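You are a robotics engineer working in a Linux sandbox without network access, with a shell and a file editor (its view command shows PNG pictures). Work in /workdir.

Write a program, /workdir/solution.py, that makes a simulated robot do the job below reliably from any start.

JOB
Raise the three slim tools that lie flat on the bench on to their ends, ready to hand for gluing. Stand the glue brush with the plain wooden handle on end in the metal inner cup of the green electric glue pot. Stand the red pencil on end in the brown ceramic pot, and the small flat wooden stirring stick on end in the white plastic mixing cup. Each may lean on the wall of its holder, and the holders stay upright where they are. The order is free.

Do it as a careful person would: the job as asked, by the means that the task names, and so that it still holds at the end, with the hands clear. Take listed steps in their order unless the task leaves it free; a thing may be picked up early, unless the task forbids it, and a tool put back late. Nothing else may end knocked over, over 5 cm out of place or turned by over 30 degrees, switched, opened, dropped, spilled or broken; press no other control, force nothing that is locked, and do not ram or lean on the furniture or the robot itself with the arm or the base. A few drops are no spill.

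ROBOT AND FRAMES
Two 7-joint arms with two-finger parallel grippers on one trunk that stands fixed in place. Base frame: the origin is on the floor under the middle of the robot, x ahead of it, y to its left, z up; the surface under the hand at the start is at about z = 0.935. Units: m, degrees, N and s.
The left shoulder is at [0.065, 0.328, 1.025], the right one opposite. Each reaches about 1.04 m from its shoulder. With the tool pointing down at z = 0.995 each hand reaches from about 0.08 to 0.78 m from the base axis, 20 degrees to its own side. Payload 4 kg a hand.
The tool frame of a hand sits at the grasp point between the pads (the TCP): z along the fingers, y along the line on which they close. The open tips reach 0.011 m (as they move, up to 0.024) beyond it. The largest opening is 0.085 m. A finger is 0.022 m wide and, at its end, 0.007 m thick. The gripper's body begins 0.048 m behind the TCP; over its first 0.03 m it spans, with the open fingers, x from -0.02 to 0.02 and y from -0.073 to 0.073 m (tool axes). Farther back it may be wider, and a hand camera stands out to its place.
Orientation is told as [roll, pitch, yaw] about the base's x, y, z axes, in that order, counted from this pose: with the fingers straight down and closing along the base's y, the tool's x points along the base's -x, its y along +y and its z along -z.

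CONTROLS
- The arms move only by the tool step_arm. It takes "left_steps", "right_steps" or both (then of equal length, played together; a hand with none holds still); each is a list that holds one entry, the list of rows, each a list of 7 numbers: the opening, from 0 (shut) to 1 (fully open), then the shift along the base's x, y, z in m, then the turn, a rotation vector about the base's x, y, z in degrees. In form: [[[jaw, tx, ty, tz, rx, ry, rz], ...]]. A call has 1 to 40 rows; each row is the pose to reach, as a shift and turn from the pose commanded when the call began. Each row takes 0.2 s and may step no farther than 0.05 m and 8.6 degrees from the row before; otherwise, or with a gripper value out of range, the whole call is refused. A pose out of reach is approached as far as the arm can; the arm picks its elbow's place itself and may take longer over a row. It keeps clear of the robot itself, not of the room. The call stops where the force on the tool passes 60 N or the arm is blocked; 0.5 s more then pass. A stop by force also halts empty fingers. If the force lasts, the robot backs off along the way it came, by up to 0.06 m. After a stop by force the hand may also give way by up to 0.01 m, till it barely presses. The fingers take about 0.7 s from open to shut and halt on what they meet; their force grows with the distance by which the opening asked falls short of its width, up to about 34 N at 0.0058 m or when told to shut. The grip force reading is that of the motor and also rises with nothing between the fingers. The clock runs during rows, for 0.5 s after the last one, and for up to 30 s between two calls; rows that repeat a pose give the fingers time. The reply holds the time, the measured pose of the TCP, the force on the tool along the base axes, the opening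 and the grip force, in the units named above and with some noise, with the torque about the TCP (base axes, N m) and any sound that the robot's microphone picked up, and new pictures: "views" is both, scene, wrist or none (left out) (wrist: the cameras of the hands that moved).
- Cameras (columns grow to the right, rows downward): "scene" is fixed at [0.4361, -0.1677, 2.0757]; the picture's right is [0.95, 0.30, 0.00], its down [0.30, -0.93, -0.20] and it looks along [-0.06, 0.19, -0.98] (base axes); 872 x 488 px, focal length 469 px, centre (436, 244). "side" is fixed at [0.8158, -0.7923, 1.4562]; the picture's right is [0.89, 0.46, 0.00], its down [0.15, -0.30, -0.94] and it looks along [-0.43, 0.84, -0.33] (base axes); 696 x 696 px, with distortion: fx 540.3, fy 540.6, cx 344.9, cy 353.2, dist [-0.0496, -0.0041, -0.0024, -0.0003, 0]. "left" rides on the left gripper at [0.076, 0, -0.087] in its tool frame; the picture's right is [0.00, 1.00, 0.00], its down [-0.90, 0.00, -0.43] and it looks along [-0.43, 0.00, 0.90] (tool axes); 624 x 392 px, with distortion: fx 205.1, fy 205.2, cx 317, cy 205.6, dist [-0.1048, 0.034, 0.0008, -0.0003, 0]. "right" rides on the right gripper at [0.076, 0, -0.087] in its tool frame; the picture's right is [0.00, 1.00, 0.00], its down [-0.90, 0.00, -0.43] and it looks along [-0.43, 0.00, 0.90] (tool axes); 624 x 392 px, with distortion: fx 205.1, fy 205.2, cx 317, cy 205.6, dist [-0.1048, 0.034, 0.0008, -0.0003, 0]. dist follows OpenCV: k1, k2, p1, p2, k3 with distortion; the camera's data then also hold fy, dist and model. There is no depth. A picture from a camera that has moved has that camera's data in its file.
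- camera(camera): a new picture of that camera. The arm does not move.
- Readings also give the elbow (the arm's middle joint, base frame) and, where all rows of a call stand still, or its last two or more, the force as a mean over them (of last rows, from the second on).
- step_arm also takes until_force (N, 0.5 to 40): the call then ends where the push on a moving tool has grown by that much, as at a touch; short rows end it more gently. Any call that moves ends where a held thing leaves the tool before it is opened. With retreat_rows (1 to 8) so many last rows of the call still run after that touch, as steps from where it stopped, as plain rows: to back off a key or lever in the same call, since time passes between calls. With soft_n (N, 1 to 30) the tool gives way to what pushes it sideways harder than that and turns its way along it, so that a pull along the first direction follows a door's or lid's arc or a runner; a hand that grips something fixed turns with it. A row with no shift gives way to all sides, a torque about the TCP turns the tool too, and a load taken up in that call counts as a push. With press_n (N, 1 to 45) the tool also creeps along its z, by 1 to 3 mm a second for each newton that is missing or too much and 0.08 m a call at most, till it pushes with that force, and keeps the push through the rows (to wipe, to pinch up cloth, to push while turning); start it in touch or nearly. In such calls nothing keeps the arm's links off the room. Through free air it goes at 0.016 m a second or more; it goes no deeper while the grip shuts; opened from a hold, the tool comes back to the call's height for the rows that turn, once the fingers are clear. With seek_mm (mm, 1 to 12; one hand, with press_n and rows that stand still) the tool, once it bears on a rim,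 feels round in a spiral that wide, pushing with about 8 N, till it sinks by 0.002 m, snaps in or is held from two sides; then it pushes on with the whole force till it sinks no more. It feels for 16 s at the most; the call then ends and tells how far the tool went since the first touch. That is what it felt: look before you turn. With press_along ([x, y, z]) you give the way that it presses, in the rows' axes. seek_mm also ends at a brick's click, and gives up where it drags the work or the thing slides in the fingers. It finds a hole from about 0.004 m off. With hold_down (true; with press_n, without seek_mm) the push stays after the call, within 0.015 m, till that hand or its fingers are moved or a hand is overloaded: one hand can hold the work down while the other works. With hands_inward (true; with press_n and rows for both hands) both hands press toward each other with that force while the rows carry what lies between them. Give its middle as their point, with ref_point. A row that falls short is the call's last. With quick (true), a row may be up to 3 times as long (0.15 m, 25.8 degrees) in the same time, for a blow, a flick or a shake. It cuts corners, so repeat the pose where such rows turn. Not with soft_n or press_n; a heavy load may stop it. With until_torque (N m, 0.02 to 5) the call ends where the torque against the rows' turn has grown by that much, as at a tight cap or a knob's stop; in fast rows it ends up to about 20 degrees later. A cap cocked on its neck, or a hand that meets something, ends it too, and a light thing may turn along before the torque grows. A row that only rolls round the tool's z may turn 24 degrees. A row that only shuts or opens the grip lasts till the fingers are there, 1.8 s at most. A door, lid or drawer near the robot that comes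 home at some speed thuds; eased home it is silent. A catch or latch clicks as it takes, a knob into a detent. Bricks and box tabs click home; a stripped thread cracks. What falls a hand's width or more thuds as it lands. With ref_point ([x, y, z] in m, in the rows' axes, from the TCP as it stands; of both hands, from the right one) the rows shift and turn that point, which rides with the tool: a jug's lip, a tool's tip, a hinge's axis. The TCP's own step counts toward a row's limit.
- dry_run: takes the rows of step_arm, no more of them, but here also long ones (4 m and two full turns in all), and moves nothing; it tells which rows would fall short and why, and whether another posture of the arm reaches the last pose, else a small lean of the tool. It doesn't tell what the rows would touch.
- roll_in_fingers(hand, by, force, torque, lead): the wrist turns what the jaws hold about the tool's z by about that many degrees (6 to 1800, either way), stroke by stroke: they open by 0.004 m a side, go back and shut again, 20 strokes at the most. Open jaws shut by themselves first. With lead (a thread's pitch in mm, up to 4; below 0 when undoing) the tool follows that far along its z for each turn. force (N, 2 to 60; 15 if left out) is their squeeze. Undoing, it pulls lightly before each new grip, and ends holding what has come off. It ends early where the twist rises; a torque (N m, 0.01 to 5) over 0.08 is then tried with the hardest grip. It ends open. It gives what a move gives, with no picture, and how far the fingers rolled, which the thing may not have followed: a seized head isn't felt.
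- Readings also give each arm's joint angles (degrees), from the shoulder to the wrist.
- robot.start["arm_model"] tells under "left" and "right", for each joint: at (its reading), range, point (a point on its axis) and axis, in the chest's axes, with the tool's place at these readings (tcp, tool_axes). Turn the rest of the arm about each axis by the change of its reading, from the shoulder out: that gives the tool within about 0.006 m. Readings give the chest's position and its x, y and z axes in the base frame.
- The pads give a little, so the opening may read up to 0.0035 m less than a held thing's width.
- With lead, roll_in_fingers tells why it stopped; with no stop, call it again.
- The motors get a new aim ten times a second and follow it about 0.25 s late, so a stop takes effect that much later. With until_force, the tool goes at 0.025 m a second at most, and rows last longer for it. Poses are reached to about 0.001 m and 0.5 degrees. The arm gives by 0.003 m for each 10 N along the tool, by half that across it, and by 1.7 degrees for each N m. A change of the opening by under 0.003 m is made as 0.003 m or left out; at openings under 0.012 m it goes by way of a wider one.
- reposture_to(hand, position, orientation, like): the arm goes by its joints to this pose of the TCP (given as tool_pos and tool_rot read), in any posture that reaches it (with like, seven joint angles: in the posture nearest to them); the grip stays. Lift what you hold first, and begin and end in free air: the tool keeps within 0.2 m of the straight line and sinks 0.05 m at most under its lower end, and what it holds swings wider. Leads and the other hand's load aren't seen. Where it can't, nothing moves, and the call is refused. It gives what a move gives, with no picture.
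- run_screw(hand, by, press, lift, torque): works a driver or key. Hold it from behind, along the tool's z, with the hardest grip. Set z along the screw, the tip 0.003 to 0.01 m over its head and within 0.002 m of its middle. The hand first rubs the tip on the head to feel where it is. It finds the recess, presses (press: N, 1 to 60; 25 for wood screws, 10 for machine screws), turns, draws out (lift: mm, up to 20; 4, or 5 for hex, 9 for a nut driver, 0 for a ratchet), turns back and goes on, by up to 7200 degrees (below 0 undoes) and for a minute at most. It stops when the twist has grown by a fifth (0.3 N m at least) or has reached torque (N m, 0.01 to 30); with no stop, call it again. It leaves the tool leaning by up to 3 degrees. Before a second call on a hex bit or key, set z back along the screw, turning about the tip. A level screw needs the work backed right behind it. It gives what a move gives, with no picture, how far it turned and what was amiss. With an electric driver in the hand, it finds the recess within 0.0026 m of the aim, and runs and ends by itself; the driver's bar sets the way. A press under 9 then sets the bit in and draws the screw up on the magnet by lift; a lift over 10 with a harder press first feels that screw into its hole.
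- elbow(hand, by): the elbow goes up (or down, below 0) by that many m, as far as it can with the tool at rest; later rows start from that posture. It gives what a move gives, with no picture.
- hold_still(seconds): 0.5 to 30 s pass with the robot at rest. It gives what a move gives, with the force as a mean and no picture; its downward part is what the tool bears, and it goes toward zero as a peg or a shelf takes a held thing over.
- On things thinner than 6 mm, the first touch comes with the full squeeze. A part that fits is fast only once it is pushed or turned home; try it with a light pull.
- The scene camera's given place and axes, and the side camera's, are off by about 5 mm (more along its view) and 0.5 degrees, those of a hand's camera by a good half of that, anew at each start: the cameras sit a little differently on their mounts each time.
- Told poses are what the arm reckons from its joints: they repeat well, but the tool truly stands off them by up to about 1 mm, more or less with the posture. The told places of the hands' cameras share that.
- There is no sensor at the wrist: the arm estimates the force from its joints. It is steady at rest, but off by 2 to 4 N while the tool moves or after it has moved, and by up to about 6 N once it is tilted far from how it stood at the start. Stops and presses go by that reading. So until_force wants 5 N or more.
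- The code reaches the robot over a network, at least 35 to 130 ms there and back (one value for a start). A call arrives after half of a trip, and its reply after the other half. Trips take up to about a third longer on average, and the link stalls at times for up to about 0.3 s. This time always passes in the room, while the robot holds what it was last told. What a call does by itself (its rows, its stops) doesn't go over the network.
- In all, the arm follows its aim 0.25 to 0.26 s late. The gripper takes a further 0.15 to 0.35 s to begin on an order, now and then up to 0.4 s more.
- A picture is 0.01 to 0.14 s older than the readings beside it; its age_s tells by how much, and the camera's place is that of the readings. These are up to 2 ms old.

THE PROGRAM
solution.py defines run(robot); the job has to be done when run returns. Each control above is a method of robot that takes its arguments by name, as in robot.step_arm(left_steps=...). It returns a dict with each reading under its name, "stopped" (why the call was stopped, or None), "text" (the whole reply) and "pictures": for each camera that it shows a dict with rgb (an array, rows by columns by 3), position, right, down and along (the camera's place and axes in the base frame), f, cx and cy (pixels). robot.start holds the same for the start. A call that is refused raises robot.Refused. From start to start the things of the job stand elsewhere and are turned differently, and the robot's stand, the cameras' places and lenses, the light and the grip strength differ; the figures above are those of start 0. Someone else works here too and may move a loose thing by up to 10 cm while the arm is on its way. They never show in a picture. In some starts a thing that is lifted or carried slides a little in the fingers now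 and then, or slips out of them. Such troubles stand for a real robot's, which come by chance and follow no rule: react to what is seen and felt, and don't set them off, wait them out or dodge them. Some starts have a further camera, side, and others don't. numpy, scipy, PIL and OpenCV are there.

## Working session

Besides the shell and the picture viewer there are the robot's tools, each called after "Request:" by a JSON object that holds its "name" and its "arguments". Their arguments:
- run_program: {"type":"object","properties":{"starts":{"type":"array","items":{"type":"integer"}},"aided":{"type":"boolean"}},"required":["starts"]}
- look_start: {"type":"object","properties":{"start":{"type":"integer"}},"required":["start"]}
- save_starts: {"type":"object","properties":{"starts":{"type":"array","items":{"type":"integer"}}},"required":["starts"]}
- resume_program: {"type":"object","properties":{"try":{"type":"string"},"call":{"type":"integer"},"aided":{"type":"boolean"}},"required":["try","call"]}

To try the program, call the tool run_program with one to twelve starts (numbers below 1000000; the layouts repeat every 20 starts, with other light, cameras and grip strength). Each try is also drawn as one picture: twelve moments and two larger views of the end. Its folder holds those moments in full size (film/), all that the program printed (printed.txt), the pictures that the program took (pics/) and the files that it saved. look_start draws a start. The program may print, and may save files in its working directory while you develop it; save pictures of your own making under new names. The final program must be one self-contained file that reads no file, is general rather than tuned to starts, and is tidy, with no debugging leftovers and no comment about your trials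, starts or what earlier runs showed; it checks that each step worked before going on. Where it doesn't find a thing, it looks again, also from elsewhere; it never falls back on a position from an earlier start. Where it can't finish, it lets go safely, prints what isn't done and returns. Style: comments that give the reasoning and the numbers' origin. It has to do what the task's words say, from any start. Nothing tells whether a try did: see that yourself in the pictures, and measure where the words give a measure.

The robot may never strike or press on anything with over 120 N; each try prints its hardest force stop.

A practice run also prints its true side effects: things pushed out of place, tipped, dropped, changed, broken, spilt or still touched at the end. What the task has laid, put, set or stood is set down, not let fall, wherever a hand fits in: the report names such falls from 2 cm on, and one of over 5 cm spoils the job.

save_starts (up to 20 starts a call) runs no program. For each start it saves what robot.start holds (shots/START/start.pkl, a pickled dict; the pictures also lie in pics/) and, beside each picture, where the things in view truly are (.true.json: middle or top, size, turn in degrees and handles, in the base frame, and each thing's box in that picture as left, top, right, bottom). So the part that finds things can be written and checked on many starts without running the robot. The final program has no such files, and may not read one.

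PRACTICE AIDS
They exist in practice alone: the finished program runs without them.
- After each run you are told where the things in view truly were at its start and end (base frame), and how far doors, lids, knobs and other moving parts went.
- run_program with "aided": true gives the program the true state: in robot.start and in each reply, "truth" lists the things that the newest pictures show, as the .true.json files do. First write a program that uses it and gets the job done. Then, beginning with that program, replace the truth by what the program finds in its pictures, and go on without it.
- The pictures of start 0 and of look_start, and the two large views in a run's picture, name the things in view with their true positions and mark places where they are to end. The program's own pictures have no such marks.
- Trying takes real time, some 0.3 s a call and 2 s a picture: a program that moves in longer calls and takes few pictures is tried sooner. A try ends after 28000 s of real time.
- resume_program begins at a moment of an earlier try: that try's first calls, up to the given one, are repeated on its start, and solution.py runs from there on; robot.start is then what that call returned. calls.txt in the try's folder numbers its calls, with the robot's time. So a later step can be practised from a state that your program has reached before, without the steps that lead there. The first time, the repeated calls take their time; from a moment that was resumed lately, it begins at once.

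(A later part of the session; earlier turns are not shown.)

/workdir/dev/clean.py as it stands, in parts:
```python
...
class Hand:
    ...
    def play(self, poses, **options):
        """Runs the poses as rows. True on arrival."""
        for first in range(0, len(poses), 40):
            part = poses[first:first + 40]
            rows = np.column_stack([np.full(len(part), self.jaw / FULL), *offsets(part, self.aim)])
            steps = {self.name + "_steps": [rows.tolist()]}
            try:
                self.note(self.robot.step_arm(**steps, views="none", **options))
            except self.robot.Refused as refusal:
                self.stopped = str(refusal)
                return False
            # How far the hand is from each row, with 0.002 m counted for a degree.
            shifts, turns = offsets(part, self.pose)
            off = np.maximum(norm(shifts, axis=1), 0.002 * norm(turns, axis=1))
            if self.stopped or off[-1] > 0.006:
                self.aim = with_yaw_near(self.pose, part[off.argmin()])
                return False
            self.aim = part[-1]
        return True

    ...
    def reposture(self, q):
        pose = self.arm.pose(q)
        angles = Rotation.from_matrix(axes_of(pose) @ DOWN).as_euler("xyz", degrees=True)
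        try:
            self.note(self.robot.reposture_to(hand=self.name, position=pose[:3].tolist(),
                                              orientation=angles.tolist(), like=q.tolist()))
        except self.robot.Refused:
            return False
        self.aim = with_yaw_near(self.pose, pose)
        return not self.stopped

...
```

View /workdir/runs/027_start113/film.png

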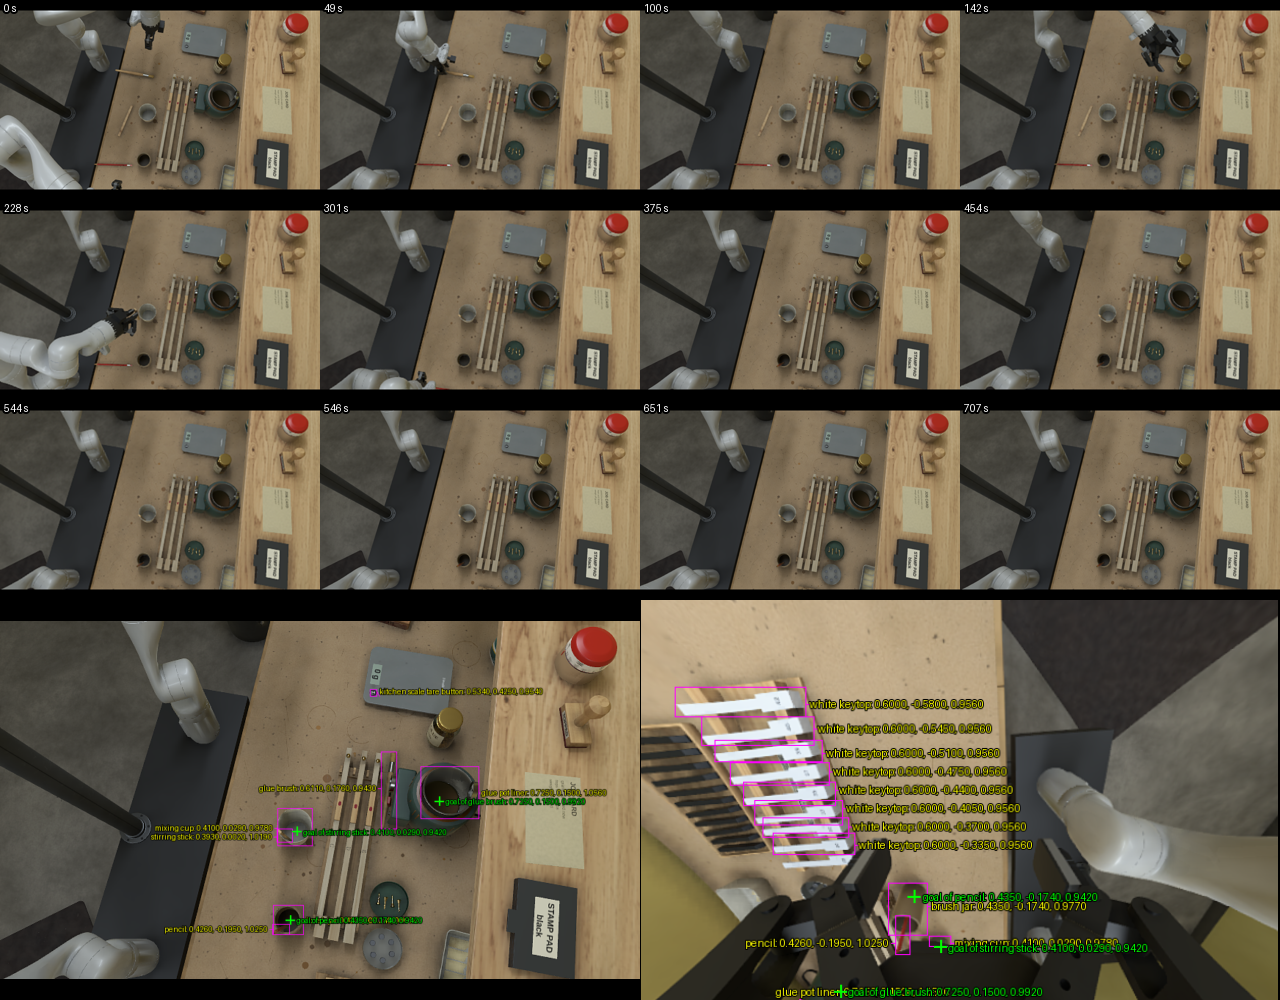

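```bash
cd /workdir; for s in 111 116; do echo "# $s"; awk '$2>85 && $2<205' runs/027_start$s/calls.txt | sed 's/ s / /; s/step_arm/st/; s/camera/C/; s/reposture_to/RP/' | tr '\n' ';'; echo; ls runs/027_start$s/pics/*.png | xargs -n1 basename | sed 's/.png//' | head -70 | tr '\n' ' '; echo; done; cat dev/mont.py
```

```text
# 111
44 86.0 st;45 88.0 st;46 88.0 C;47 90.6 st;48 90.7 C;49 92.1 st;50 96.6 st;51 96.7 C;52 96.8 C;53 98.2 st;54 98.2 C;55 98.3 C;56 103.7 st;57 106.9 st;58 106.9 C;59 109.1 st;60 111.2 st;61 111.3 C;62 111.3 C;63 112.7 st;64 112.8 C;65 112.8 C;66 118.2 st;67 121.3 st;68 121.4 C;69 123.5 st;70 125.6 st;71 125.7 C;72 125.8 C;73 127.1 st;74 127.2 C;75 127.3 C;76 132.7 st;77 135.7 st;78 135.7 C;79 137.9 st;80 148.9 st;81 151.3 st;82 153.4 st;83 155.4 st;84 156.5 st;85 160.5 st;86 160.6 C;87 164.5 st;88 164.6 C;89 167.5 st;90 167.6 C;91 174.4 st;92 180.4 st;93 180.4 C;94 182.5 st;95 186.2 st;96 186.3 C;97 188.6 st;98 190.7 st;99 190.8 C;100 193.2 st;101 193.2 C;102 196.3 st;103 196.4 C;104 196.5 C;105 198.8 st;106 198.8 C;107 198.9 C;108 204.3 st;
000_left 000_right 000_scene 000_side 004_scene 007_left 009_left 012_left 016_left 019_left 022_left 025_left 026_scene 028_left 030_left 031_scene 033_left 034_scene 038_scene 041_left 044_left 046_scene 049_left 053_left 056_left 059_left 063_left 064_scene 066_left 067_scene 071_scene 074_left 075_scene 077_left 078_scene 082_scene 085_left 086_scene 088_left 089_scene 093_scene 103_scene 105_left 107_left 111_right 115_right 118_right 120_right 123_right 124_scene 126_right 127_scene 130_scene 133_right 135_right 139_scene 141_right 144_right 148_right 154_scene 156_right 159_right 163_right 169_scene 171_right 174_right 178_right 184_scene 185_scene 186_scene 
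# 116
43 87.0 st;44 87.2 C;45 90.3 st;46 90.5 C;47 97.2 st;48 97.4 C;49 99.3 st;50 103.1 st;51 103.2 C;52 105.6 st;53 107.9 st;54 108.0 C;55 110.9 st;56 111.0 C;57 112.6 st;58 119.7 st;59 122.1 st;60 124.3 st;61 126.4 st;62 129.9 st;63 135.2 RP;64 135.4 C;65 139.3 st;66 139.4 C;67 144.9 st;68 145.0 C;69 147.1 st;70 150.9 st;71 151.0 C;72 153.4 st;73 155.6 st;74 155.7 C;75 158.2 st;76 158.3 C;77 162.6 st;78 162.7 C;79 162.9 C;80 164.8 st;81 164.9 C;82 165.0 C;83 170.5 st;84 174.0 st;85 174.1 C;86 176.2 st;87 178.0 st;88 178.2 C;89 181.6 st;90 181.7 C;91 184.9 st;92 189.7 RP;93 189.8 C;94 197.0 st;95 197.1 C;96 199.0 st;97 202.9 st;98 203.1 C;
000_left 000_right 000_scene 000_side 005_scene 008_left 010_left 014_right 019_left 023_left 026_left 029_left 033_left 036_left 039_left 042_left 043_scene 045_left 046_scene 050_scene 053_left 056_left 058_scene 061_right 065_right 068_right 071_right 082_scene 084_right 087_right 090_right 094_right 096_right 099_right 100_scene 102_right 103_scene 107_scene 110_right 112_right 116_scene 118_right 122_right 125_right 127_right 130_right 131_scene 133_right 134_scene 137_scene 140_right 142_right 146_scene 148_scene 
import cv2,sys,numpy as np
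def mont(files,out,cols=2,scale=1.0,label=True):
    ims=[cv2.imread(f) if isinstance(f,str) else f for f in files]
    H=max(i.shape[0] for i in ims);W=max(i.shape[1] for i in ims)
    o=[]
    for f,i in zip(files,ims):
        c=np.zeros((H,W,3),np.uint8);c[:i.shape[0],:i.shape[1]]=i
        if scale!=1: c=cv2.resize(c,None,fx=scale,fy=scale,interpolation=cv2.INTER_AREA if scale<1 else cv2.INTER_CUBIC)
        if label and isinstance(f,str): cv2.putText(c,f.split('/')[-1][:-4],(4,14),0,.45,(0,255,255),1)
        o.append(c)
    while len(o)%cols:o.append(o[0]*0)
    cv2.imwrite(out,np.vstack([np.hstack(o[i:i+cols]) for i in range(0,len(o),cols)]))
if __name__=='__main__':
    mont(sys.argv[3:],'/workdir/pics/a.png',int(sys.argv[1]),float(sys.argv[2]))
```

```bash
cd /workdir && cmp solution.py good/solution_027.py && echo same && wc -l solution.py && ls runs | tail -15 && cat runs/027_start111/printed.txt | head -60
```

```text
same
1312 solution.py
024_start22
025_start101
025_start38
025_start50
026_start101
027_start110
027_start111
027_start112
027_start113
027_start114
027_start115
027_start116
027_start117
027_start118
027_start119
Setback with the stirring stick: it doesn't go into the mixing cup.
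Setback with the pencil: the right hand didn't arrive (stopped in row 9 (right hand): the held thing left the tool; the commanded pose is now the measured one).
Setback with the pencil: the right hand didn't arrive (stopped in row 6 (right hand): the held thing left the tool; the commanded pose is now the measured one).
Setback with the pencil: the right hand didn't arrive (stopped in row 7 (right hand): the held thing left the tool; the commanded pose is now the measured one).
Setback with the pencil: the right hand didn't arrive (stopped in row 3 (right hand): the held thing left the tool; the commanded pose is now the measured one).
```

```bash
cd /workdir && sed -n 1,330p solution.py
```

```text
"""Stand the glue brush, the pencil and the stirring stick on end in their holders.

For each tool: find it and its holder, plan a pinch near its upper end, look again from close by,
grip, swing it upright, look at tool and holder once more, lower it to the holder's floor, let go
and see that it stands. A tool that lies too near something for that pinch is first laid aside.
All lengths are in m, all angles in degrees, places in the base frame.
"""
import contextlib
import itertools
from collections import namedtuple

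import cv2
import numpy as np
from numpy.linalg import norm
from scipy import ndimage
from scipy.spatial import distance
from scipy.spatial.transform import Rotation

# ---------------------------------------------------------------------------------------------
# The things. Sizes are those of the things themselves; every place is found in the pictures.
# ---------------------------------------------------------------------------------------------
BENCH = 0.935                   # height of the bench top, from the task
UP = np.array([0.0, 0.0, 1.0])

# A cue compares two rings about a holder's axis at the height of its rim (0: well inside, 1: just
# inside, 2: the rim, 3: just outside). The first exceeds the second by so much in this mix of the
# channels (bright, red, yellow). Each figure is half the holder's own contrast, for poor light.
Cue = namedtuple("Cue", "ring other mix contrast")
BRIGHT, WARM, METAL = (1, 0, 0), (0, 1, 1), (1, -2, -2)

# radius and rim: of the mouth. gap: between the rings of the cues; it spans the wall as it shows.
# floor: height of the inside floor. A tool is let go with its foot off the axis by offset, close to
# the wall, and leaning on toward it by lean, so that it all but touches the rim. So steep, its foot
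# doesn't slide away, as it would from the middle.
Holder = namedtuple("Holder", "name radius rim gap floor lean offset cues")
POT = Holder("glue pot", 0.0535, BENCH + 0.150, 0.005, BENCH + 0.0535, 7.0, 0.027,
             (Cue(2, 3, METAL, 0.15), Cue(2, 1, BRIGHT, 0.10)))                 # a thin bright ring
JAR = Holder("brown pot", 0.028, BENCH + 0.085, 0.004, BENCH + 0.005, 5.7, 0.010,
             (Cue(2, 1, BRIGHT, 0.55), Cue(2, 0, BRIGHT, 0.55)))                # a dark disc
CUP = Holder("mixing cup", 0.038, BENCH + 0.085, 0.003, BENCH + 0.005, 7.3, 0.0215,
             (Cue(3, 1, WARM, 0.15), Cue(2, 3, METAL, 0.30), Cue(2, 0, BRIGHT, 0.10)))  # grey disc

# A part of a tool reaches from begin to end, counted from the foot, and has this share in a match.
# It differs from the bench on both its sides by low to high in the channels (bright, red, yellow).
Part = namedtuple("Part", "begin end share low high")

# A mark is a sharp change of colour that shows on the tool in the hand: so far from the end that
# hangs down, the channels change by about this much toward that end.
Mark = namedtuple("Mark", "at change")

# holds: distances from the middle, toward the upper end, at which the tool may be pinched.
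Tool = namedtuple("Tool", "name length width thick holds holder parts marks")
BRUSH = Tool("glue brush", 0.200, 0.014, 0.016, (0.040, 0.055, 0.070), POT, (
    Part(0.000, 0.026, 0.25, (0.20, -0.10, 0.12), (2.50, 0.15, 0.70)),          # yellow bristles
    Part(0.028, 0.055, 0.30, (-1.40, -0.35, -0.45), (1.00, -0.07, -0.04)),      # grey ferrule
    Part(0.057, 0.200, 0.45, (0.25, -0.04, -0.02), (3.00, 0.30, 0.50))),        # wooden handle
    (Mark(0.052, (0, -0.20, -0.25)), Mark(0.023, (0, 0.05, 0.40))))             # the ferrule's ends
# The pencil's lacquer ends 0.012 from its point and 0.023 from its eraser. Either may go down, so
# both ends are taken alike.
PENCIL = Tool("pencil", 0.172, 0.008, 0.008, (0.032, 0.046, 0.060), JAR, (
    Part(0.0175, 0.1545, 1.00, (-2.00, 0.22, -0.60), (0.90, 1.50, 0.20)),),     # red lacquer
    (Mark(0.0175, (0, -0.80, 0)),))                                             # its end
STICK = Tool("stirring stick", 0.160, 0.012, 0.006, (0.034, 0.047, 0.060), CUP, (
    Part(0.000, 0.160, 1.00, (0.24, -0.06, -0.06), (0.75, 0.10, 0.16)),),       # pale wood
    (Mark(0.000, (0, -0.15, -0.25)),))                                          # its very end
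TOOLS = (BRUSH, STICK, PENCIL)

# A tool in space: its lower end (the brush's bristles) and the unit vector from there to its top.
Rod = namedtuple("Rod", "foot axis")


def sin(angle):
    return np.sin(np.radians(angle))


def cos(angle):
    return np.cos(np.radians(angle))


def unit(v):
    return v / norm(v, axis=-1, keepdims=True)


def heading(angle):
    """The level unit vector at this angle from the base's x."""
    return np.stack([cos(angle), sin(angle), 0 * sin(angle)], -1)


def wrap(angle):
    return (angle + 180.0) % 360.0 - 180.0


def along_rod(rod, length, count):
    """Evenly spaced points from foot to top; rods may be stacked along leading axes."""
    steps = np.linspace(0, length, count)[:, None]
    return rod.foot[..., None, :] + steps * rod.axis[..., None, :]


# ---------------------------------------------------------------------------------------------
# Seeing
# ---------------------------------------------------------------------------------------------
class View:
    """A picture that can be read at points in space. Its three channels are logarithms, so their
    differences between neighbouring places depend on neither exposure nor colour cast."""

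    def __init__(self, picture, opening=None):
        self.position = np.array(picture["position"], np.float32)
        self.axes = np.array([picture["right"], picture["down"], picture["along"]], np.float32)
        self.focal = picture["f"], picture.get("fy", picture["f"])
        self.centre = picture["cx"], picture["cy"]
        self.lens = picture.get("dist", [0.0] * 5)
        r, g, b = np.moveaxis(np.log(picture["rgb"].astype(np.float32) + 8), -1, 0)
        self.channels = np.dstack([(r + g + b) / 3, r - g, g - b])      # bright, red, yellow
        if opening is not None:
            self.hide_fingers(opening)

    def pixels(self, points):
        """The columns and rows at which points show."""
        local = (points.astype(np.float32) - self.position) @ self.axes.T
        depth = np.maximum(local[..., 2], 1e-3)
        x, y = local[..., 0] / depth, local[..., 1] / depth
        k1, k2, p1, p2, k3 = self.lens
        r = np.minimum(x * x + y * y, 4.5)      # beyond the corners the polynomial may fold back
        gain = 1 + r * (k1 + r * (k2 + r * k3)) + 2 * (p1 * y + p2 * x) * (r < 4.5)
        return (self.centre[0] + self.focal[0] * (x * gain + p2 * r),
                self.centre[1] + self.focal[1] * (y * gain + p1 * r))

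    def hide_fingers(self, opening):
        """Blanks the hand's own fingers and palm. Their outline is measured in a hand's picture,
        in focal lengths from its centre; the fingers part by 4.5 of these for each m of opening."""
        rows, columns = np.indices(self.channels.shape[:2])
        aside = np.abs(columns - self.centre[0]) / self.focal[0] - 4.5 * opening
        down = (rows - self.centre[1]) / self.focal[1]
        edge = np.interp(aside, [0.11, 0.20, 0.37, 1.05], [0.10, 0.33, 0.35, 0.92])
        self.channels[((aside > -0.015) & (down > edge)) | (down > 0.72)] = np.nan

    def hide(self, tool, rod):
        """Blanks a tool that is in the way, with a few pixels to spare."""
        mask = np.zeros(self.channels.shape[:2], np.uint8)
        for point in along_rod(rod, tool.length, 80):
            size = 2.5 + self.focal[0] * tool.width / 2 / (self.axes[2] @ (point - self.position))
            cv2.circle(mask, np.int32(np.round(self.pixels(point))).tolist(), round(size), 1, -1)
        self.channels[mask > 0] = np.nan
        return self

    def at(self, points):
        """The channels at a grid of points (rows, columns, 3); nan where they aren't in view."""
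        columns, rows = self.pixels(points)
        return cv2.remap(self.channels, np.float32(columns), np.float32(rows), cv2.INTER_LINEAR,
                         borderValue=(np.nan,) * 3)

    def bench_colour(self, centre):
        """The bench's channels about this point: of what is there, it is the brighter half."""
        span = np.linspace(-0.12, 0.12, 25)
        colours = self.at(level_grid(centre, 0.0, span, span)).reshape(-1, 3)
        colours = colours[~np.isnan(colours[:, 0])]
        if not len(colours):
            return np.zeros(3, np.float32)
        return np.median(colours[colours[:, 0] >= np.median(colours[:, 0])], 0)

    def error(self, point):
        """How far off a place at a known height may be: the camera's place and aim are off by
        about 1.5 % of its distance, and a slanting view draws that out over the bench."""
        sight = self.position - point
        return 0.015 * norm(sight) / max(unit(sight)[2], 0.1) ** 2

    def grain(self, point):
        """The size of a pixel at this point."""
        return norm(point - self.position) / self.focal[0]


UNSEEN = 0.3                    # what a hidden piece counts in a match that runs from 0 to 1
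SOFT = (0.22, 0.08, 0.10)       # so far off a part's colours, it counts nothing
BENCH_SPREAD = (0.8, 0.15, 0.18)    # so far the bench's own channels vary, with shadows
DISTINCT = np.float32([0.25, 0.10, 0.10])   # channels so far apart are surely of different things
# An upright tool is at least so much redder than a picture's median; the pot's thermometer isn't.
REDDER = {BRUSH: 0.03, STICK: -0.03, PENCIL: 0.25}


def contrast(channels, others):
    """1 and more where two colours are surely of different things."""
    return norm((channels - others) / DISTINCT, axis=-1)


def level_grid(centre, angle, along, across):
    return (np.float32(centre + along[:, None] * heading(angle))[:, None]
            + np.float32(across[:, None] * heading(angle + 90)))


def peak(score, places):
    """The best score, and the middle of the places around it that score all but as well."""
    weight = np.maximum(0, score - score.max() + 0.02)
    regions = ndimage.label(weight > 0, np.ones((3,) * score.ndim))[0]
    top = regions == regions.flat[score.argmax()]
    return score.max(), weight[top] @ places[top] / weight[top].sum()


def match_rim(view, holder, near, reach, step, possible):
    """The score and the place [x, y] of the best match for the holder's rim about near."""
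    centre = np.array([*near, holder.rim])
    gap = max(holder.gap, 1.3 * view.grain(centre))
    radii = holder.radius + np.array([-0.55 * holder.radius, -gap, 0, gap])
    margin, count = int(radii[-1] / step) + 2, round(reach / step)
    span = np.arange(-count - margin, count + margin + 1) * step
    grid = level_grid(centre, 0.0, span, span)
    flat = view.at(grid)
    mixes = [(cue, flat @ np.float32(cue.mix) / cue.contrast) for cue in holder.cues]
    total, seen, directions = 0, 0, heading(np.arange(0, 360, 10.0))[:, :2]
    for direction in directions:
        rings = [np.s_[i:i + 2 * count + 1, j:j + 2 * count + 1]
                 for i, j in margin + np.int32(np.round(radii[:, None] * direction / step))]
        fits = [mix[rings[cue.ring]] - mix[rings[cue.other]] for cue, mix in mixes]
        shown = ~np.isnan(fits[0])
        total = total + np.where(shown, np.clip(np.fmin.reduce(fits), -0.3, 1), 0)
        seen = seen + shown
    score = total / np.maximum(seen, 0.65 * len(directions))     # a part of the rim may be hidden
    places = grid[margin:-margin, margin:-margin, :2]
    return peak(score * possible(places), places)


def has_green_housing(view, place):
    """Tells the glue pot from other metal rings. A seventh to a half of the way round its housing
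    shows, and is greener than anything else about."""
    ring = np.array([*place, POT.rim - 0.06]) + 0.075 * heading(np.arange(0, 360, 10.0))
    return np.mean(view.at(ring[None])[..., 1] < -0.05) > 0.08


def part_fits(flat, bench, tool, step, gap):
    """For a strip of picture whose columns run along the tool: how well each spot, held against
    its two sides, looks like each of the tool's parts. The outermost columns are used up."""
    flank = round((tool.width / 2 + gap) / step)
    core = np.ones(2 * round(0.25 * tool.width / step) + 1, np.float32)
    smooth = np.float32([0.25, 0.5, 0.25])
    middle = np.stack(cv2.split(cv2.sepFilter2D(flat, -1, core / len(core), smooth)))
    sides = np.stack(cv2.split(cv2.sepFilter2D(flat, -1, smooth, smooth)))
    if tool is PENCIL:          # a glint may whiten its top facet, but not those beside it
        across = np.ones((1, 2 * round(0.003 / step) + 1), np.uint8)
        middle[1] = cv2.dilate(np.nan_to_num(flat[..., 1]), across)
    # A tool may overhang the bench's edge. Where something else is beside it, the bench stands in.
    bench = bench[:, None, None]
    foreign = (np.abs(sides - bench) > np.float32(BENCH_SPREAD)[:, None, None]).any(0)
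    sides = np.where(foreign, bench, sides)
    left, right = (middle - np.roll(sides, shift, 2) for shift in (flank, -flank))
    for difference in (left, right):
        difference[0] += 2.5 * difference[2]    # knots and shade darken wood, but make it yellower
    least, most = np.minimum(left, right), np.maximum(left, right)
    most[0] = least[0]          # one side may lie in the tool's shadow
    # With the bench on one side only, a bright strip may be no more than the edge itself.
    trust = 1 - np.float32(0.4) * (np.roll(foreign, flank, 1) ^ np.roll(foreign, -flank, 1))
    for part in tool.parts:
        low, high, soft = np.float32([part.low, part.high, SOFT])[..., None, None]
        fit = trust * np.clip(1 - (np.maximum(low - least, most - high) / soft).max(0), 0, 1)
        yield part, np.where(np.isnan(fit), np.float32(UNSEEN), fit)


def match_rod(view, tool, near, reach, angles, step, possible):
    """The score and [x, y of the middle, angle from foot to top] of the lying tool's best match."""
    centre = np.array([*near, BENCH + 0.7 * tool.thick])
    gap, pace = max(0.003, 1.3 * view.grain(centre)), 2 * step      # pace: along the tool
    half, beyond = round(tool.length / 2 / pace), round(0.016 / pace)
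    count, margin = round(reach / pace), round((tool.width / 2 + gap) / step)
    along = np.arange(-count - half - beyond, count + half + beyond + 1) * pace
    across = np.arange(-2 * count - margin, 2 * count + margin + 1) * step
    bench, scores, places = view.bench_colour(centre), [], []
    for angle in angles:
        grid, score = level_grid(centre, angle, along, across), 0
        for part, fit in part_fits(view.at(grid), bench, tool, step, gap):
            first = beyond + round(2 * half * part.begin / tool.length)
            last = beyond + round(2 * half * part.end / tool.length)
            # What runs on beyond a part's end is something longer, like a piano key.
            windows = (first, last, 1), (first - beyond, first, -0.2), (last, last + beyond, -0.2)
            sums = np.cumsum(fit[:, margin:-margin], 0)
            for a, b, weight in windows:
                mean = (sums[b:][:2 * count + 1] - sums[a:][:2 * count + 1]) / (b - a)
                score = score + part.share * weight * mean
        place = grid[half + beyond:-half - beyond, margin:-margin]
        place[..., 2] = angle
        scores.append(score * possible(place[..., :2]))
        places.append(place)
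    return peak(np.array(scores), np.array(places))


def match(view, thing, near, reach, possible):
    """Searches the square about near coarsely, and then the best place in it finely."""
    if isinstance(thing, Holder):
        place = match_rim(view, thing, near, reach, 0.002, possible)[1]
        score, place = match_rim(view, thing, place, 0.004, 0.0005, possible)
        return score * (thing is not POT or has_green_housing(view, place)), place
    angles = np.arange(0, 360 if thing is BRUSH else 180, 4.0)
    place = match_rod(view, thing, near, reach, angles, 0.0025, possible)[1]
    angles = place[2] + np.arange(-4, 4.1, 0.5)
    return match_rod(view, thing, place[:2], 0.012, angles, 0.0007, possible)


def match_standing(view, tool, centre):
    """For each way in which the tool can lean in its holder: how well the picture shows it so.
    An upright tool is lit from the side and seen against anything, so all that is asked is a
    strip of its width and of one colour, wood's or lacquer's, that differs from both its sides."""
    holder = tool.holder
    inner = holder.radius - tool.width / 2
    ring = heading(np.arange(0, 360, 6.0))
    disc = np.array([[x, y, 0] for x, y in itertools.product(np.linspace(-1, 1, 15), repeat=2)
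                     if np.hypot(x, y) <= 1])
    rest = np.repeat(np.array([*centre, holder.rim]) + inner * ring, len(disc), 0)
    foot = np.tile(np.array([*centre, holder.floor]) + inner * disc, (len(ring), 1))
    axis = unit(rest - foot)
    # From the rim up to 0.025 short of the top, where a pencil's lacquer ends.
    steps = np.linspace(0.003, tool.length - 0.025 - norm(rest - foot, axis=1), 12).T
    points = rest[:, None] + steps[..., None] * axis[:, None]
    across = np.cross(axis, unit(rest - view.position))[:, None]
    side, scores = unit(across), []
    least_red = np.nanmedian(view.channels[..., 1]) + REDDER[tool]
    for error in (-0.003, 0.0, 0.003):      # of the camera's place
        middle, *flanks = (view.at(points + side * (error + k * (tool.width / 2 + 0.003)))
                           for k in (0, 1, -1))
        apart = np.minimum(*[contrast(middle, flank) for flank in flanks])
        drift = contrast(middle, middle[:, 5:6])
        fit = np.clip(np.minimum(apart, 2.5 - drift), 0, 1) * (middle[..., 1] > least_red)
        scores.append(np.nan_to_num(fit, nan=UNSEEN).mean(1))
    # Seen within 30 degrees of end-on, any speck would pass for the tool.
    return np.max(scores, 0) * (norm(across[:, 0], axis=1) > 0.5)


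def match_held(view, tool, rods):
    """How well a hand's picture shows the tool in its fingers as each of the rods. The fingers
    keep it in the camera's own plane, so it runs up the middle of the picture whatever it does;
    what tells is the rows at which its marks show."""
    above = cv2.blur(view.channels, (3, 1))[:int(view.centre[1])]       # the fingers end lower down
    columns = int(view.centre[0]) + np.arange(-10, 11)
    flank = round(view.focal[0] * (tool.width / 2 + 0.003) / 0.11)      # at its nearest, 0.11 away
```

```bash
cd /workdir && sed -n 330,680p solution.py
```

```text
    flank = round(view.focal[0] * (tool.width / 2 + 0.003) / 0.11)      # at its nearest, 0.11 away
    middle, score = above[:, columns], 0
    apart = np.minimum(*[contrast(middle, above[:, columns + k]) for k in (flank, -flank)])
    for mark in tool.marks:
        level = middle @ mark.change / np.dot(mark.change, mark.change)     # rises by 1 at the mark
        rise = ndimage.gaussian_filter(-level, (1.5, 1), order=(1, 0))
        fit = rise / (np.abs(rise) + 0.1)
        fit[0] = 0.4            # for a mark beyond the picture's top: half of a clear one
        if mark is tool.marks[0]:       # up to it there is a plain strip, and no farther
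            plain = np.clip(np.minimum(apart, 3 * (0.8 - level + np.median(level[-60:], 0))), 0, 1)
            passed = np.maximum.accumulate(np.pad(fit[6:], ((0, 6), (0, 0)))[::-1])[::-1]
            fit += np.cumsum(plain[::-1] - 0.5, 0)[::-1] / 80 - 0.5 * passed
        rows = view.pixels(rods.foot + mark.at * rods.axis)[1]
        score = score + fit[np.clip(np.int32(np.round(rows)), 0, len(above) - 1)]
    return score.max(-1)

# ---------------------------------------------------------------------------------------------
# Planning. A pose is [x, y, z, yaw, pitch, bank]. Pitch swings the hand about the line on which
# the fingers close, which is what stands a pinched tool up; bank then leans it to the side.
# ---------------------------------------------------------------------------------------------
DOWN = np.diag([-1.0, 1.0, -1.0])   # the tool's axes at roll = pitch = yaw = 0
FULL = 0.085                        # largest opening
PICK_OPENING = 0.032                # 0.009 to spare on each side of the widest tool
RELEASE_OPENING = 0.040
TIP_REACH = 0.024                   # of the nearly shut fingertips beyond the TCP
TIP_HALF = 0.011                    # half a finger's width
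HOVER = 0.10                        # above the pinch: fingertips and tool clear the small holders
TRAVEL = BENCH + 0.235              # TCP height at which the fingertips clear a standing pencil
OVER_RIM = 0.03                     # of the tool's foot, before it is lowered
DRAW_BACK = 0.07                    # along the fingers, after letting go
CAMERA_AT = np.array([0.076, 0.0, -0.087])      # in the tool frame, from the task
MAST = (-0.07, 0.0)                 # of the robot's head, as measured in the scene pictures
OWN_GAP = 0.125                     # the robot halts a link this near its mast or its other arm
VIEWING_DISTANCES = (0.23, 0.27)    # from camera to rim; the held tool's foot stays clear of it
# Halfway, a carry may be bent by so much from the straight line, to pass a thing or spare a joint.
DETOURS = list(itertools.product((-0.06, 0.0, 0.06), (-0.06, 0.0, 0.06), (0.0, 0.06)))
SIDES = {"left": 1.0, "right": -1.0}
REJECT = 100.0                      # a plan that costs this much is not carried out


def combinations(*choices):
    """Every combination of the choices, as one array for each of them."""
    return [grid.ravel() for grid in np.meshgrid(*choices, indexing="ij")]


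def rotation(rpy):
    return Rotation.from_euler("xyz", rpy, degrees=True).as_matrix() @ DOWN


def axes_of(pose):
    """The tool's axes as columns, for poses stacked in any shape."""
    ahead, pitch, bank = heading(pose[..., 3]), pose[..., 4:5], pose[..., 5:]
    up = cos(bank) * UP - sin(bank) * np.cross(UP, ahead)
    x = -cos(pitch) * ahead + sin(pitch) * up
    z = -sin(pitch) * ahead - cos(pitch) * up
    return np.stack([x, np.cross(z, x), z], -1)


def pose_of(position, axes):
    yaw, bank, pitch = Rotation.from_matrix(axes @ DOWN).as_euler("ZXY", degrees=True)
    return np.array([*position, yaw, pitch, bank])


def to_world(pose, points):
    """Points in the tool frame, (..., n, 3), placed by poses (..., 6)."""
    return pose[..., None, :3] + points @ np.swapaxes(axes_of(pose), -1, -2)


def placed(pose, held):
    """Where a rod that is held so in the tool frame is when the hand is at the pose."""
    return Rod(pose[:3] + held.foot @ axes_of(pose).T, held.axis @ axes_of(pose).T)


def slant_of(held):
    """The pitch of the hand at which a held rod lies level."""
    return np.degrees(np.arctan2(-held.axis[..., 2], -held.axis[..., 0]))


def shifted(held, swing, slide):
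    """The held rod after it has swung away from the hand about the pads, and slid out of them."""
    reach = -held.foot[0] / held.axis[0]
    angle = slant_of(held) + swing
    axis = -np.stack([cos(angle), 0 * angle, sin(angle)], -1)
    return Rod(held.foot + reach * held.axis - np.expand_dims(reach + slide, -1) * axis, axis)


def with_yaw_near(pose, other):
    return np.array([*pose[:3], other[3] + wrap(pose[3] - other[3]), *pose[4:]])


def raised(pose, by):
    out = np.array(pose, float)
    out[..., 2] += by
    return out


def at_least(pose, height):
    return raised(pose, np.maximum(0.0, height - pose[..., 2]))


def backed(pose, by):
    """The pose drawn back along the fingers."""
    out = np.array(pose, float)
    out[..., :3] -= np.expand_dims(by, -1) * axes_of(pose)[..., 2]
    return out


def between(corners, counts):
    """Straight legs through corner poses, with so many steps each: (..., sum(counts), 6)."""
    legs = [a[..., None, :] + np.arange(1, n + 1)[:, None] / n * (b - a)[..., None, :]
            for a, b, n in zip(corners, corners[1:], counts)]
    return np.concatenate(legs, -2)


def parking(hand):
    """Beside the work, high enough to swing the hand round, and out of the scene camera's way."""
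    return np.array([0.29, 0.46 * SIDES[hand], BENCH + 0.255])


class Arm:
    """The arm's kinematics, to tell beforehand how near a path takes each joint to its end."""

    def __init__(self, start, hand):
        model, chest = start["arm_model"][hand], np.array(start["chest axes"])
        origin = np.array(start["chest position"])
        self.at = np.array(model["at"])
        self.low, self.high = np.array(model["range"]).T
        self.points = origin + np.array(model["point"] + [model["tcp"]]) @ chest
        self.axes = unit(np.array(model["axis"]) @ chest)
        self.tool = (np.array(model["tool_axes"]) @ chest).T
        self.cross = [np.cross(np.eye(3), axis) for axis in self.axes]
        self.postures = self.parked_postures(hand)
        # Its links have to keep off the mast and off the other arm, parked as its mirror image.
        mast = np.array([[*MAST, z] for z in np.arange(1.1, 1.7, 0.07)])
        mirrored = self.links(self.forward(self.postures)[0])[0] * [1, -1, 1]
        self.obstacles = np.vstack([mast, mirrored])

    def forward(self, q):
        """For joint angles (n, 7): points on the 7 axes and the TCP, the axes, the tool's axes."""
        angle = (q - self.at)[..., None, None]
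        turn = np.broadcast_to(np.eye(3), (len(q), 3, 3))
        points, axes = [np.broadcast_to(self.points[0], (len(q), 3))], []
        for j, k in enumerate(self.cross):
            axes.append(turn @ self.axes[j])
            turn = turn @ (np.eye(3) + sin(angle[:, j]) * k + (1 - cos(angle[:, j])) * (k @ k))
            points.append(points[-1] + turn @ (self.points[j + 1] - self.points[j]))
        return np.stack(points, 1), np.stack(axes, 1), turn @ self.tool

    @staticmethod
    def links(points):
        """Points 0.07 apart or so from the shoulder by the elbow and the wrist to the TCP."""
        return between([points[:, joint] for joint in (1, 3, 5, 7)], [6, 5, 4])

    def step(self, q, pose):
        """The smallest joint move toward the pose: the arm's own way of following rows."""
        points, axes, tool = self.forward(q)
        twist = 0.5 * np.cross(tool, axes_of(pose), axis=1).sum(2)
        error = np.concatenate([pose[:, :3] - points[:, 7], twist], 1)
        jacobian = np.concatenate([np.cross(axes, points[:, 7:] - points[:, :7]), axes], 2)
        gram = np.swapaxes(jacobian, 1, 2) @ jacobian + 1e-4 * np.eye(6)
        return np.degrees(jacobian @ np.linalg.solve(gram, error[..., None]))[..., 0], points

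    def follow(self, q, paths):
        """Joint angles at the end of paths (n, steps, 6), and what each path costs the joints."""
        spare, low, near = np.full((3, len(q)), np.inf)
        jerk, miss = np.zeros((2, len(q)))
        for pose in np.swapaxes(paths, 0, 1):
            before = q
            for _ in range(2):
                move, points = self.step(q, pose)
                q = q + np.clip(move, -40, 40)
            spare = np.minimum(spare, np.minimum(q - self.low, self.high - q).min(1))
            jerk = np.maximum(jerk, np.abs(q - before).max(1))
            miss = np.maximum(miss, norm(points[:, 7] - pose[:, :3], axis=1))
            low = np.minimum(low, points[:, 3, 2])
            apart = distance.cdist(self.links(points).reshape(-1, 3), self.obstacles)
            near = np.minimum(near, apart.reshape(len(q), -1).min(1))
        # 15 degrees to spare cover the few by which the arm departs from this model. Big joint
        # moves for a small step mean a singular posture. The elbow is to stay over everything.
        cost = (np.maximum(0, 15 - spare) ** 2 / 15 + 0.3 * np.maximum(0, jerk - 22)
                + 100 * np.maximum(0, BENCH + 0.30 - low) + crowding(near - OWN_GAP, 0.09))
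        return q, cost + REJECT * ((spare < 2) | (miss > 0.02) | (near < OWN_GAP))

    def parked_postures(self, hand):
        """Postures at the parking place with the elbow up and out: the shoulder bent either way,
        and the hand rolled to four angles across the last joint's range."""
        q = np.array([[-110.0, 18.0, -115.0, 86.0, 17.0, 98.0, 60.0]])
        pose = np.array([[*parking(hand), 90 * SIDES[hand], 0.0, 0.0]])
        for _ in range(20):
            q = q + 0.5 * self.step(q, pose)[0]
        q1, q2, q3, *rest, _ = q[0]
        return np.array([[*shoulder, *rest, roll] for roll in (-135, -45, 45, 135)
                         for shoulder in ((q1, q2, q3), (q1 + 180, -q2, q3 + 180))])

    def pose(self, q):
        points, _, tool = self.forward(q[None])
        return pose_of(points[0, 7], tool[0])


def hand_spheres(opening):
    """Spheres [x, y, z, radius] in the tool frame that cover the hand, as seen from the side."""
    half = opening / 2
    spheres = [[0, 0, -0.095, 0.042], [0, 0, -0.14, 0.046], [0, 0, -0.19, 0.046],   # palm, wrist
               [0, 0, -0.24, 0.048], [0, 0, -0.30, 0.060],
               [-0.038, 0, -0.10, 0.032], [0.078, 0, -0.098, 0.027]]                # boxes on it
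    for s in (1, -1):
        spheres += [[0.006, s * (half + 0.003), 0.017, 0.007],                      # fingertip
                    [-0.006, s * (half + 0.003), 0.017, 0.007],
                    [0, s * (half + 0.005), 0.0, 0.012],
                    [0, s * (half + 0.018), -0.022, 0.016],                         # linkage
                    [0, s * (half / 2 + 0.037), -0.043, 0.017],
                    [0, s * 0.054, -0.066, 0.017], [0, s * 0.018, -0.048, 0.022],
                    [0.075, s * 0.028, -0.147, 0.026]]                              # white plate
    return np.array(spheres)


class Room:
    """What hand and tool must keep off: upright cylinders, balls and the back of the bench."""

    def __init__(self, pot):
        # Posts are [x, y, radius, top]. These are the robot's mast and shoulders.
        self.posts = [[*MAST, 0.06, 2.0], [0.06, 0.33, 0.06, 1.09], [0.06, -0.33, 0.06, 1.09]]
        self.balls = []     # [x, y, z, radius]
        # Till the glue pot is found, the hands keep to the front two thirds of their reach.
        self.edge, self.clutter, self.shelf = 0.20, 0.42, 0.60
        if pot is not None:
            # As measured in the pictures: the bench begins 0.5 before the pot's axis, the piano
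            # keys and trays 0.235 and the shelf 0.04. Then the pot's housing, the thermometer on
            # its far rim, the glue jar and the bottles.
            x, y = pot
            self.edge, self.clutter, self.shelf = x - 0.5, x - 0.235, x - 0.04
            self.posts += [[x, y, 0.080, BENCH + 0.130], [x + 0.05, y, 0.012, BENCH + 0.195],
                           [x - 0.01, y + 0.20, 0.040, BENCH + 0.10],
                           [x + 0.11, y + 0.31, 0.11, BENCH + 0.30]]

    def gaps(self, points):
        """The distance from each point to the nearest obstacle (the bench top is not one)."""
        x, y, z = np.moveaxis(points.astype(np.float32), -1, 0)

        def corner(side, above):
            outside = np.hypot(np.maximum(side, 0), np.maximum(above, 0))
            return outside + np.minimum(np.maximum(side, above), 0)

        # The keys and trays are up to 0.055 high; the shelf's underside is 0.44 above the bench.
        gap = np.minimum(corner(self.clutter - x, z - BENCH - 0.055),
                         corner(self.shelf - x, BENCH + 0.44 - z))
        for px, py, radius, top in self.posts:
            gap = np.minimum(gap, corner(np.hypot(x - px, y - py) - radius, z - top))
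        for px, py, pz, radius in self.balls:
            gap = np.minimum(gap, np.sqrt((x - px) ** 2 + (y - py) ** 2 + (z - pz) ** 2) - radius)
        return gap

    def hand_gap(self, poses, opening):
        """The hand's least clearance along paths (n, steps, 6); only fingers may near the bench."""
        spheres = hand_spheres(opening)
        points = to_world(poses, spheres[:, :3])
        over_bench = np.where(spheres[:, 2] < -0.03, points[..., 2] - BENCH, 1.0)
        return (np.minimum(self.gaps(points), over_bench) - spheres[:, 3]).min((-1, -2))

    def carry_cost(self, poses, held, tool):
        """What paths (n, steps, 6) cost with the tool in the hand (one rod for each path): for want
        of room, and for carrying it out beyond the bench's edge or over other things."""
        points = to_world(poses, along_rod(held, tool.length, 8)[:, None])
        gap = (np.minimum(self.gaps(points), points[..., 2] - BENCH) - tool.width / 2).min((-1, -2))
        below = self.gaps(points * [1, 1, 0] + (BENCH + 0.02) * UP)
        harm = (below < 0.015) + 4 * np.clip((self.edge + 0.05 - points[..., 0]) / 0.05, 0, 1)
        # Should it sag by some 35 degrees on the way, it had better not sweep a holder along.
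        sag = 0.6 * norm(points[..., :2] - poses[..., None, :2], axis=-1, keepdims=True)
        sagged = np.maximum(0, self.gaps(points - sag * UP).min((-1, -2)))
        return (crowding(self.hand_gap(poses[:, 1::2], tool.width), 0.04) + crowding(gap, 0.022)
                + 8 * harm.mean((-1, -2)) + 0.3 * crowding(sagged, 0.015))


def crowding(gap, wanted):
    """The cost of a clearance: none at the wanted one, 20 at a touch, and rising fast beyond."""
    return 20 * np.maximum(0, 1 - gap / wanted) ** 2 + 4000 * np.maximum(0, -gap)


def viewing_pose(target, yaw, pitch, away):
    """The poses from which the hand's camera sees the target straight along the fingers, which is
    the middle of the part of its picture that they leave free."""
    pose = np.stack(np.broadcast_arrays(0.0, 0.0, 0.0, yaw, pitch, 0.0), -1)
    pose[..., :3] = target - axes_of(pose) @ CAMERA_AT
    return backed(pose, away)


# flip: the end that lies as the rod's top goes down. tilt: of the fingers toward the end that goes
# down; the hand's camera is on that side too, so that it sees the holder. hold: as in Tool.holds.
# aside: the pinch only serves to lay a tool that is hemmed in somewhere else, so any part will do.
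Pinch = namedtuple("Pinch", "flip tilt hold aside")


def pinch_height(tilt):
    """The lowest corner of the pads goes right down to the bench: the stick is only 0.006 thick."""
    return BENCH + 0.0005 + TIP_REACH * cos(tilt) + TIP_HALF * sin(tilt)


def pinch_pose(tool, rod, pinch):
    """The pose that pinches the lying rod, and the rod as it then sits in the tool frame."""
    middle = rod.foot + rod.axis * tool.length / 2
    axis = -rod.axis if pinch.flip else rod.axis
    position = middle + axis * (pinch.hold + TIP_REACH * sin(pinch.tilt))
    position[2] = pinch_height(pinch.tilt)
    pose = np.array([*position, np.degrees(np.arctan2(axis[1], axis[0])), pinch.tilt, 0.0])
    axes = axes_of(pose)
    return pose, Rod((middle - axis * tool.length / 2 - position) @ axes, axis @ axes)


def standing_pose(holder, centre, held, yaw, offset):
    """The poses at which held rods stand in the holder. They lean toward the hand: a tool that has
    sagged in the fingers has its foot farther ahead, and so still finds the mouth."""
    pitch = slant_of(held) - 90 - holder.lean
    pose = np.stack(np.broadcast_arrays(0.0, 0.0, 0.0, yaw, pitch, 0.0), -1)
    foot = to_world(pose, held.foot[..., None, :])[..., 0, :]
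    pose[..., :3] = np.array([*centre, holder.floor + 0.002]) - offset * heading(yaw) - foot
    return pose


def plan_carry(arm, room, tool, centre, q, begin, held, detours):
    """For n arms that hold the tool at the poses begin: m ways into the holder for each. Returns
    their costs (n, m) and corners (n, m, 4, 6): halfway, viewing the holder, over it, standing."""
    holder = tool.holder
    which, turn, away, bend = combinations(range(len(q)), np.arange(-240.0, 241.0, 20.0),
                                           VIEWING_DISTANCES, range(len(detours)))
    held, detour = Rod(held.foot[which], held.axis[which]), np.array(detours)[bend]
    yaw = begin[which, 3] + turn
    stand = standing_pose(holder, centre, held, yaw, holder.offset)
    # The foot enters nearer to the middle, with room to spare.
    over = raised(standing_pose(holder, centre, held, yaw, 0.7 * holder.offset),
                  holder.rim - holder.floor + OVER_RIM)
    # Swung halfway up, the hand is on its way anyhow, and its camera still sees into the mouth.
    view = viewing_pose(np.array([*centre, holder.rim]), yaw, -44.0, away)
    via = (begin[which] + view) / 2
    via[:, :3] += detour
    way = between([begin[which], via, view, over], [8, 8, 4])
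    last = between([over, stand, backed(stand, DRAW_BACK)], [3, 2])
    cost = (arm.follow(q[which], np.concatenate([way, last], 1))[1] + np.abs(turn) / 90
            + 15 * norm(detour, axis=1))
    ok = cost < REJECT
    cost[ok] += (room.carry_cost(way[ok], Rod(held.foot[ok], held.axis[ok]), tool)
                 + crowding(room.hand_gap(last[ok], RELEASE_OPENING), 0.025))
    return cost.reshape(len(q), -1), np.stack([via, view, over, stand], 1).reshape(len(q), -1, 4, 6)


# A plan for a pinch at pose, with the rod as it is then held and the joints once it is lifted. The
# hand may set out as it stands (posture None), or after changing to one of its parked postures.
Plan = namedtuple("Plan", "cost hand pinch posture pose held joints")


def plan_pick(hand, room, tool, rod, aside):
    """The ways in which this hand can get to the tool and lift it, the best first."""
```

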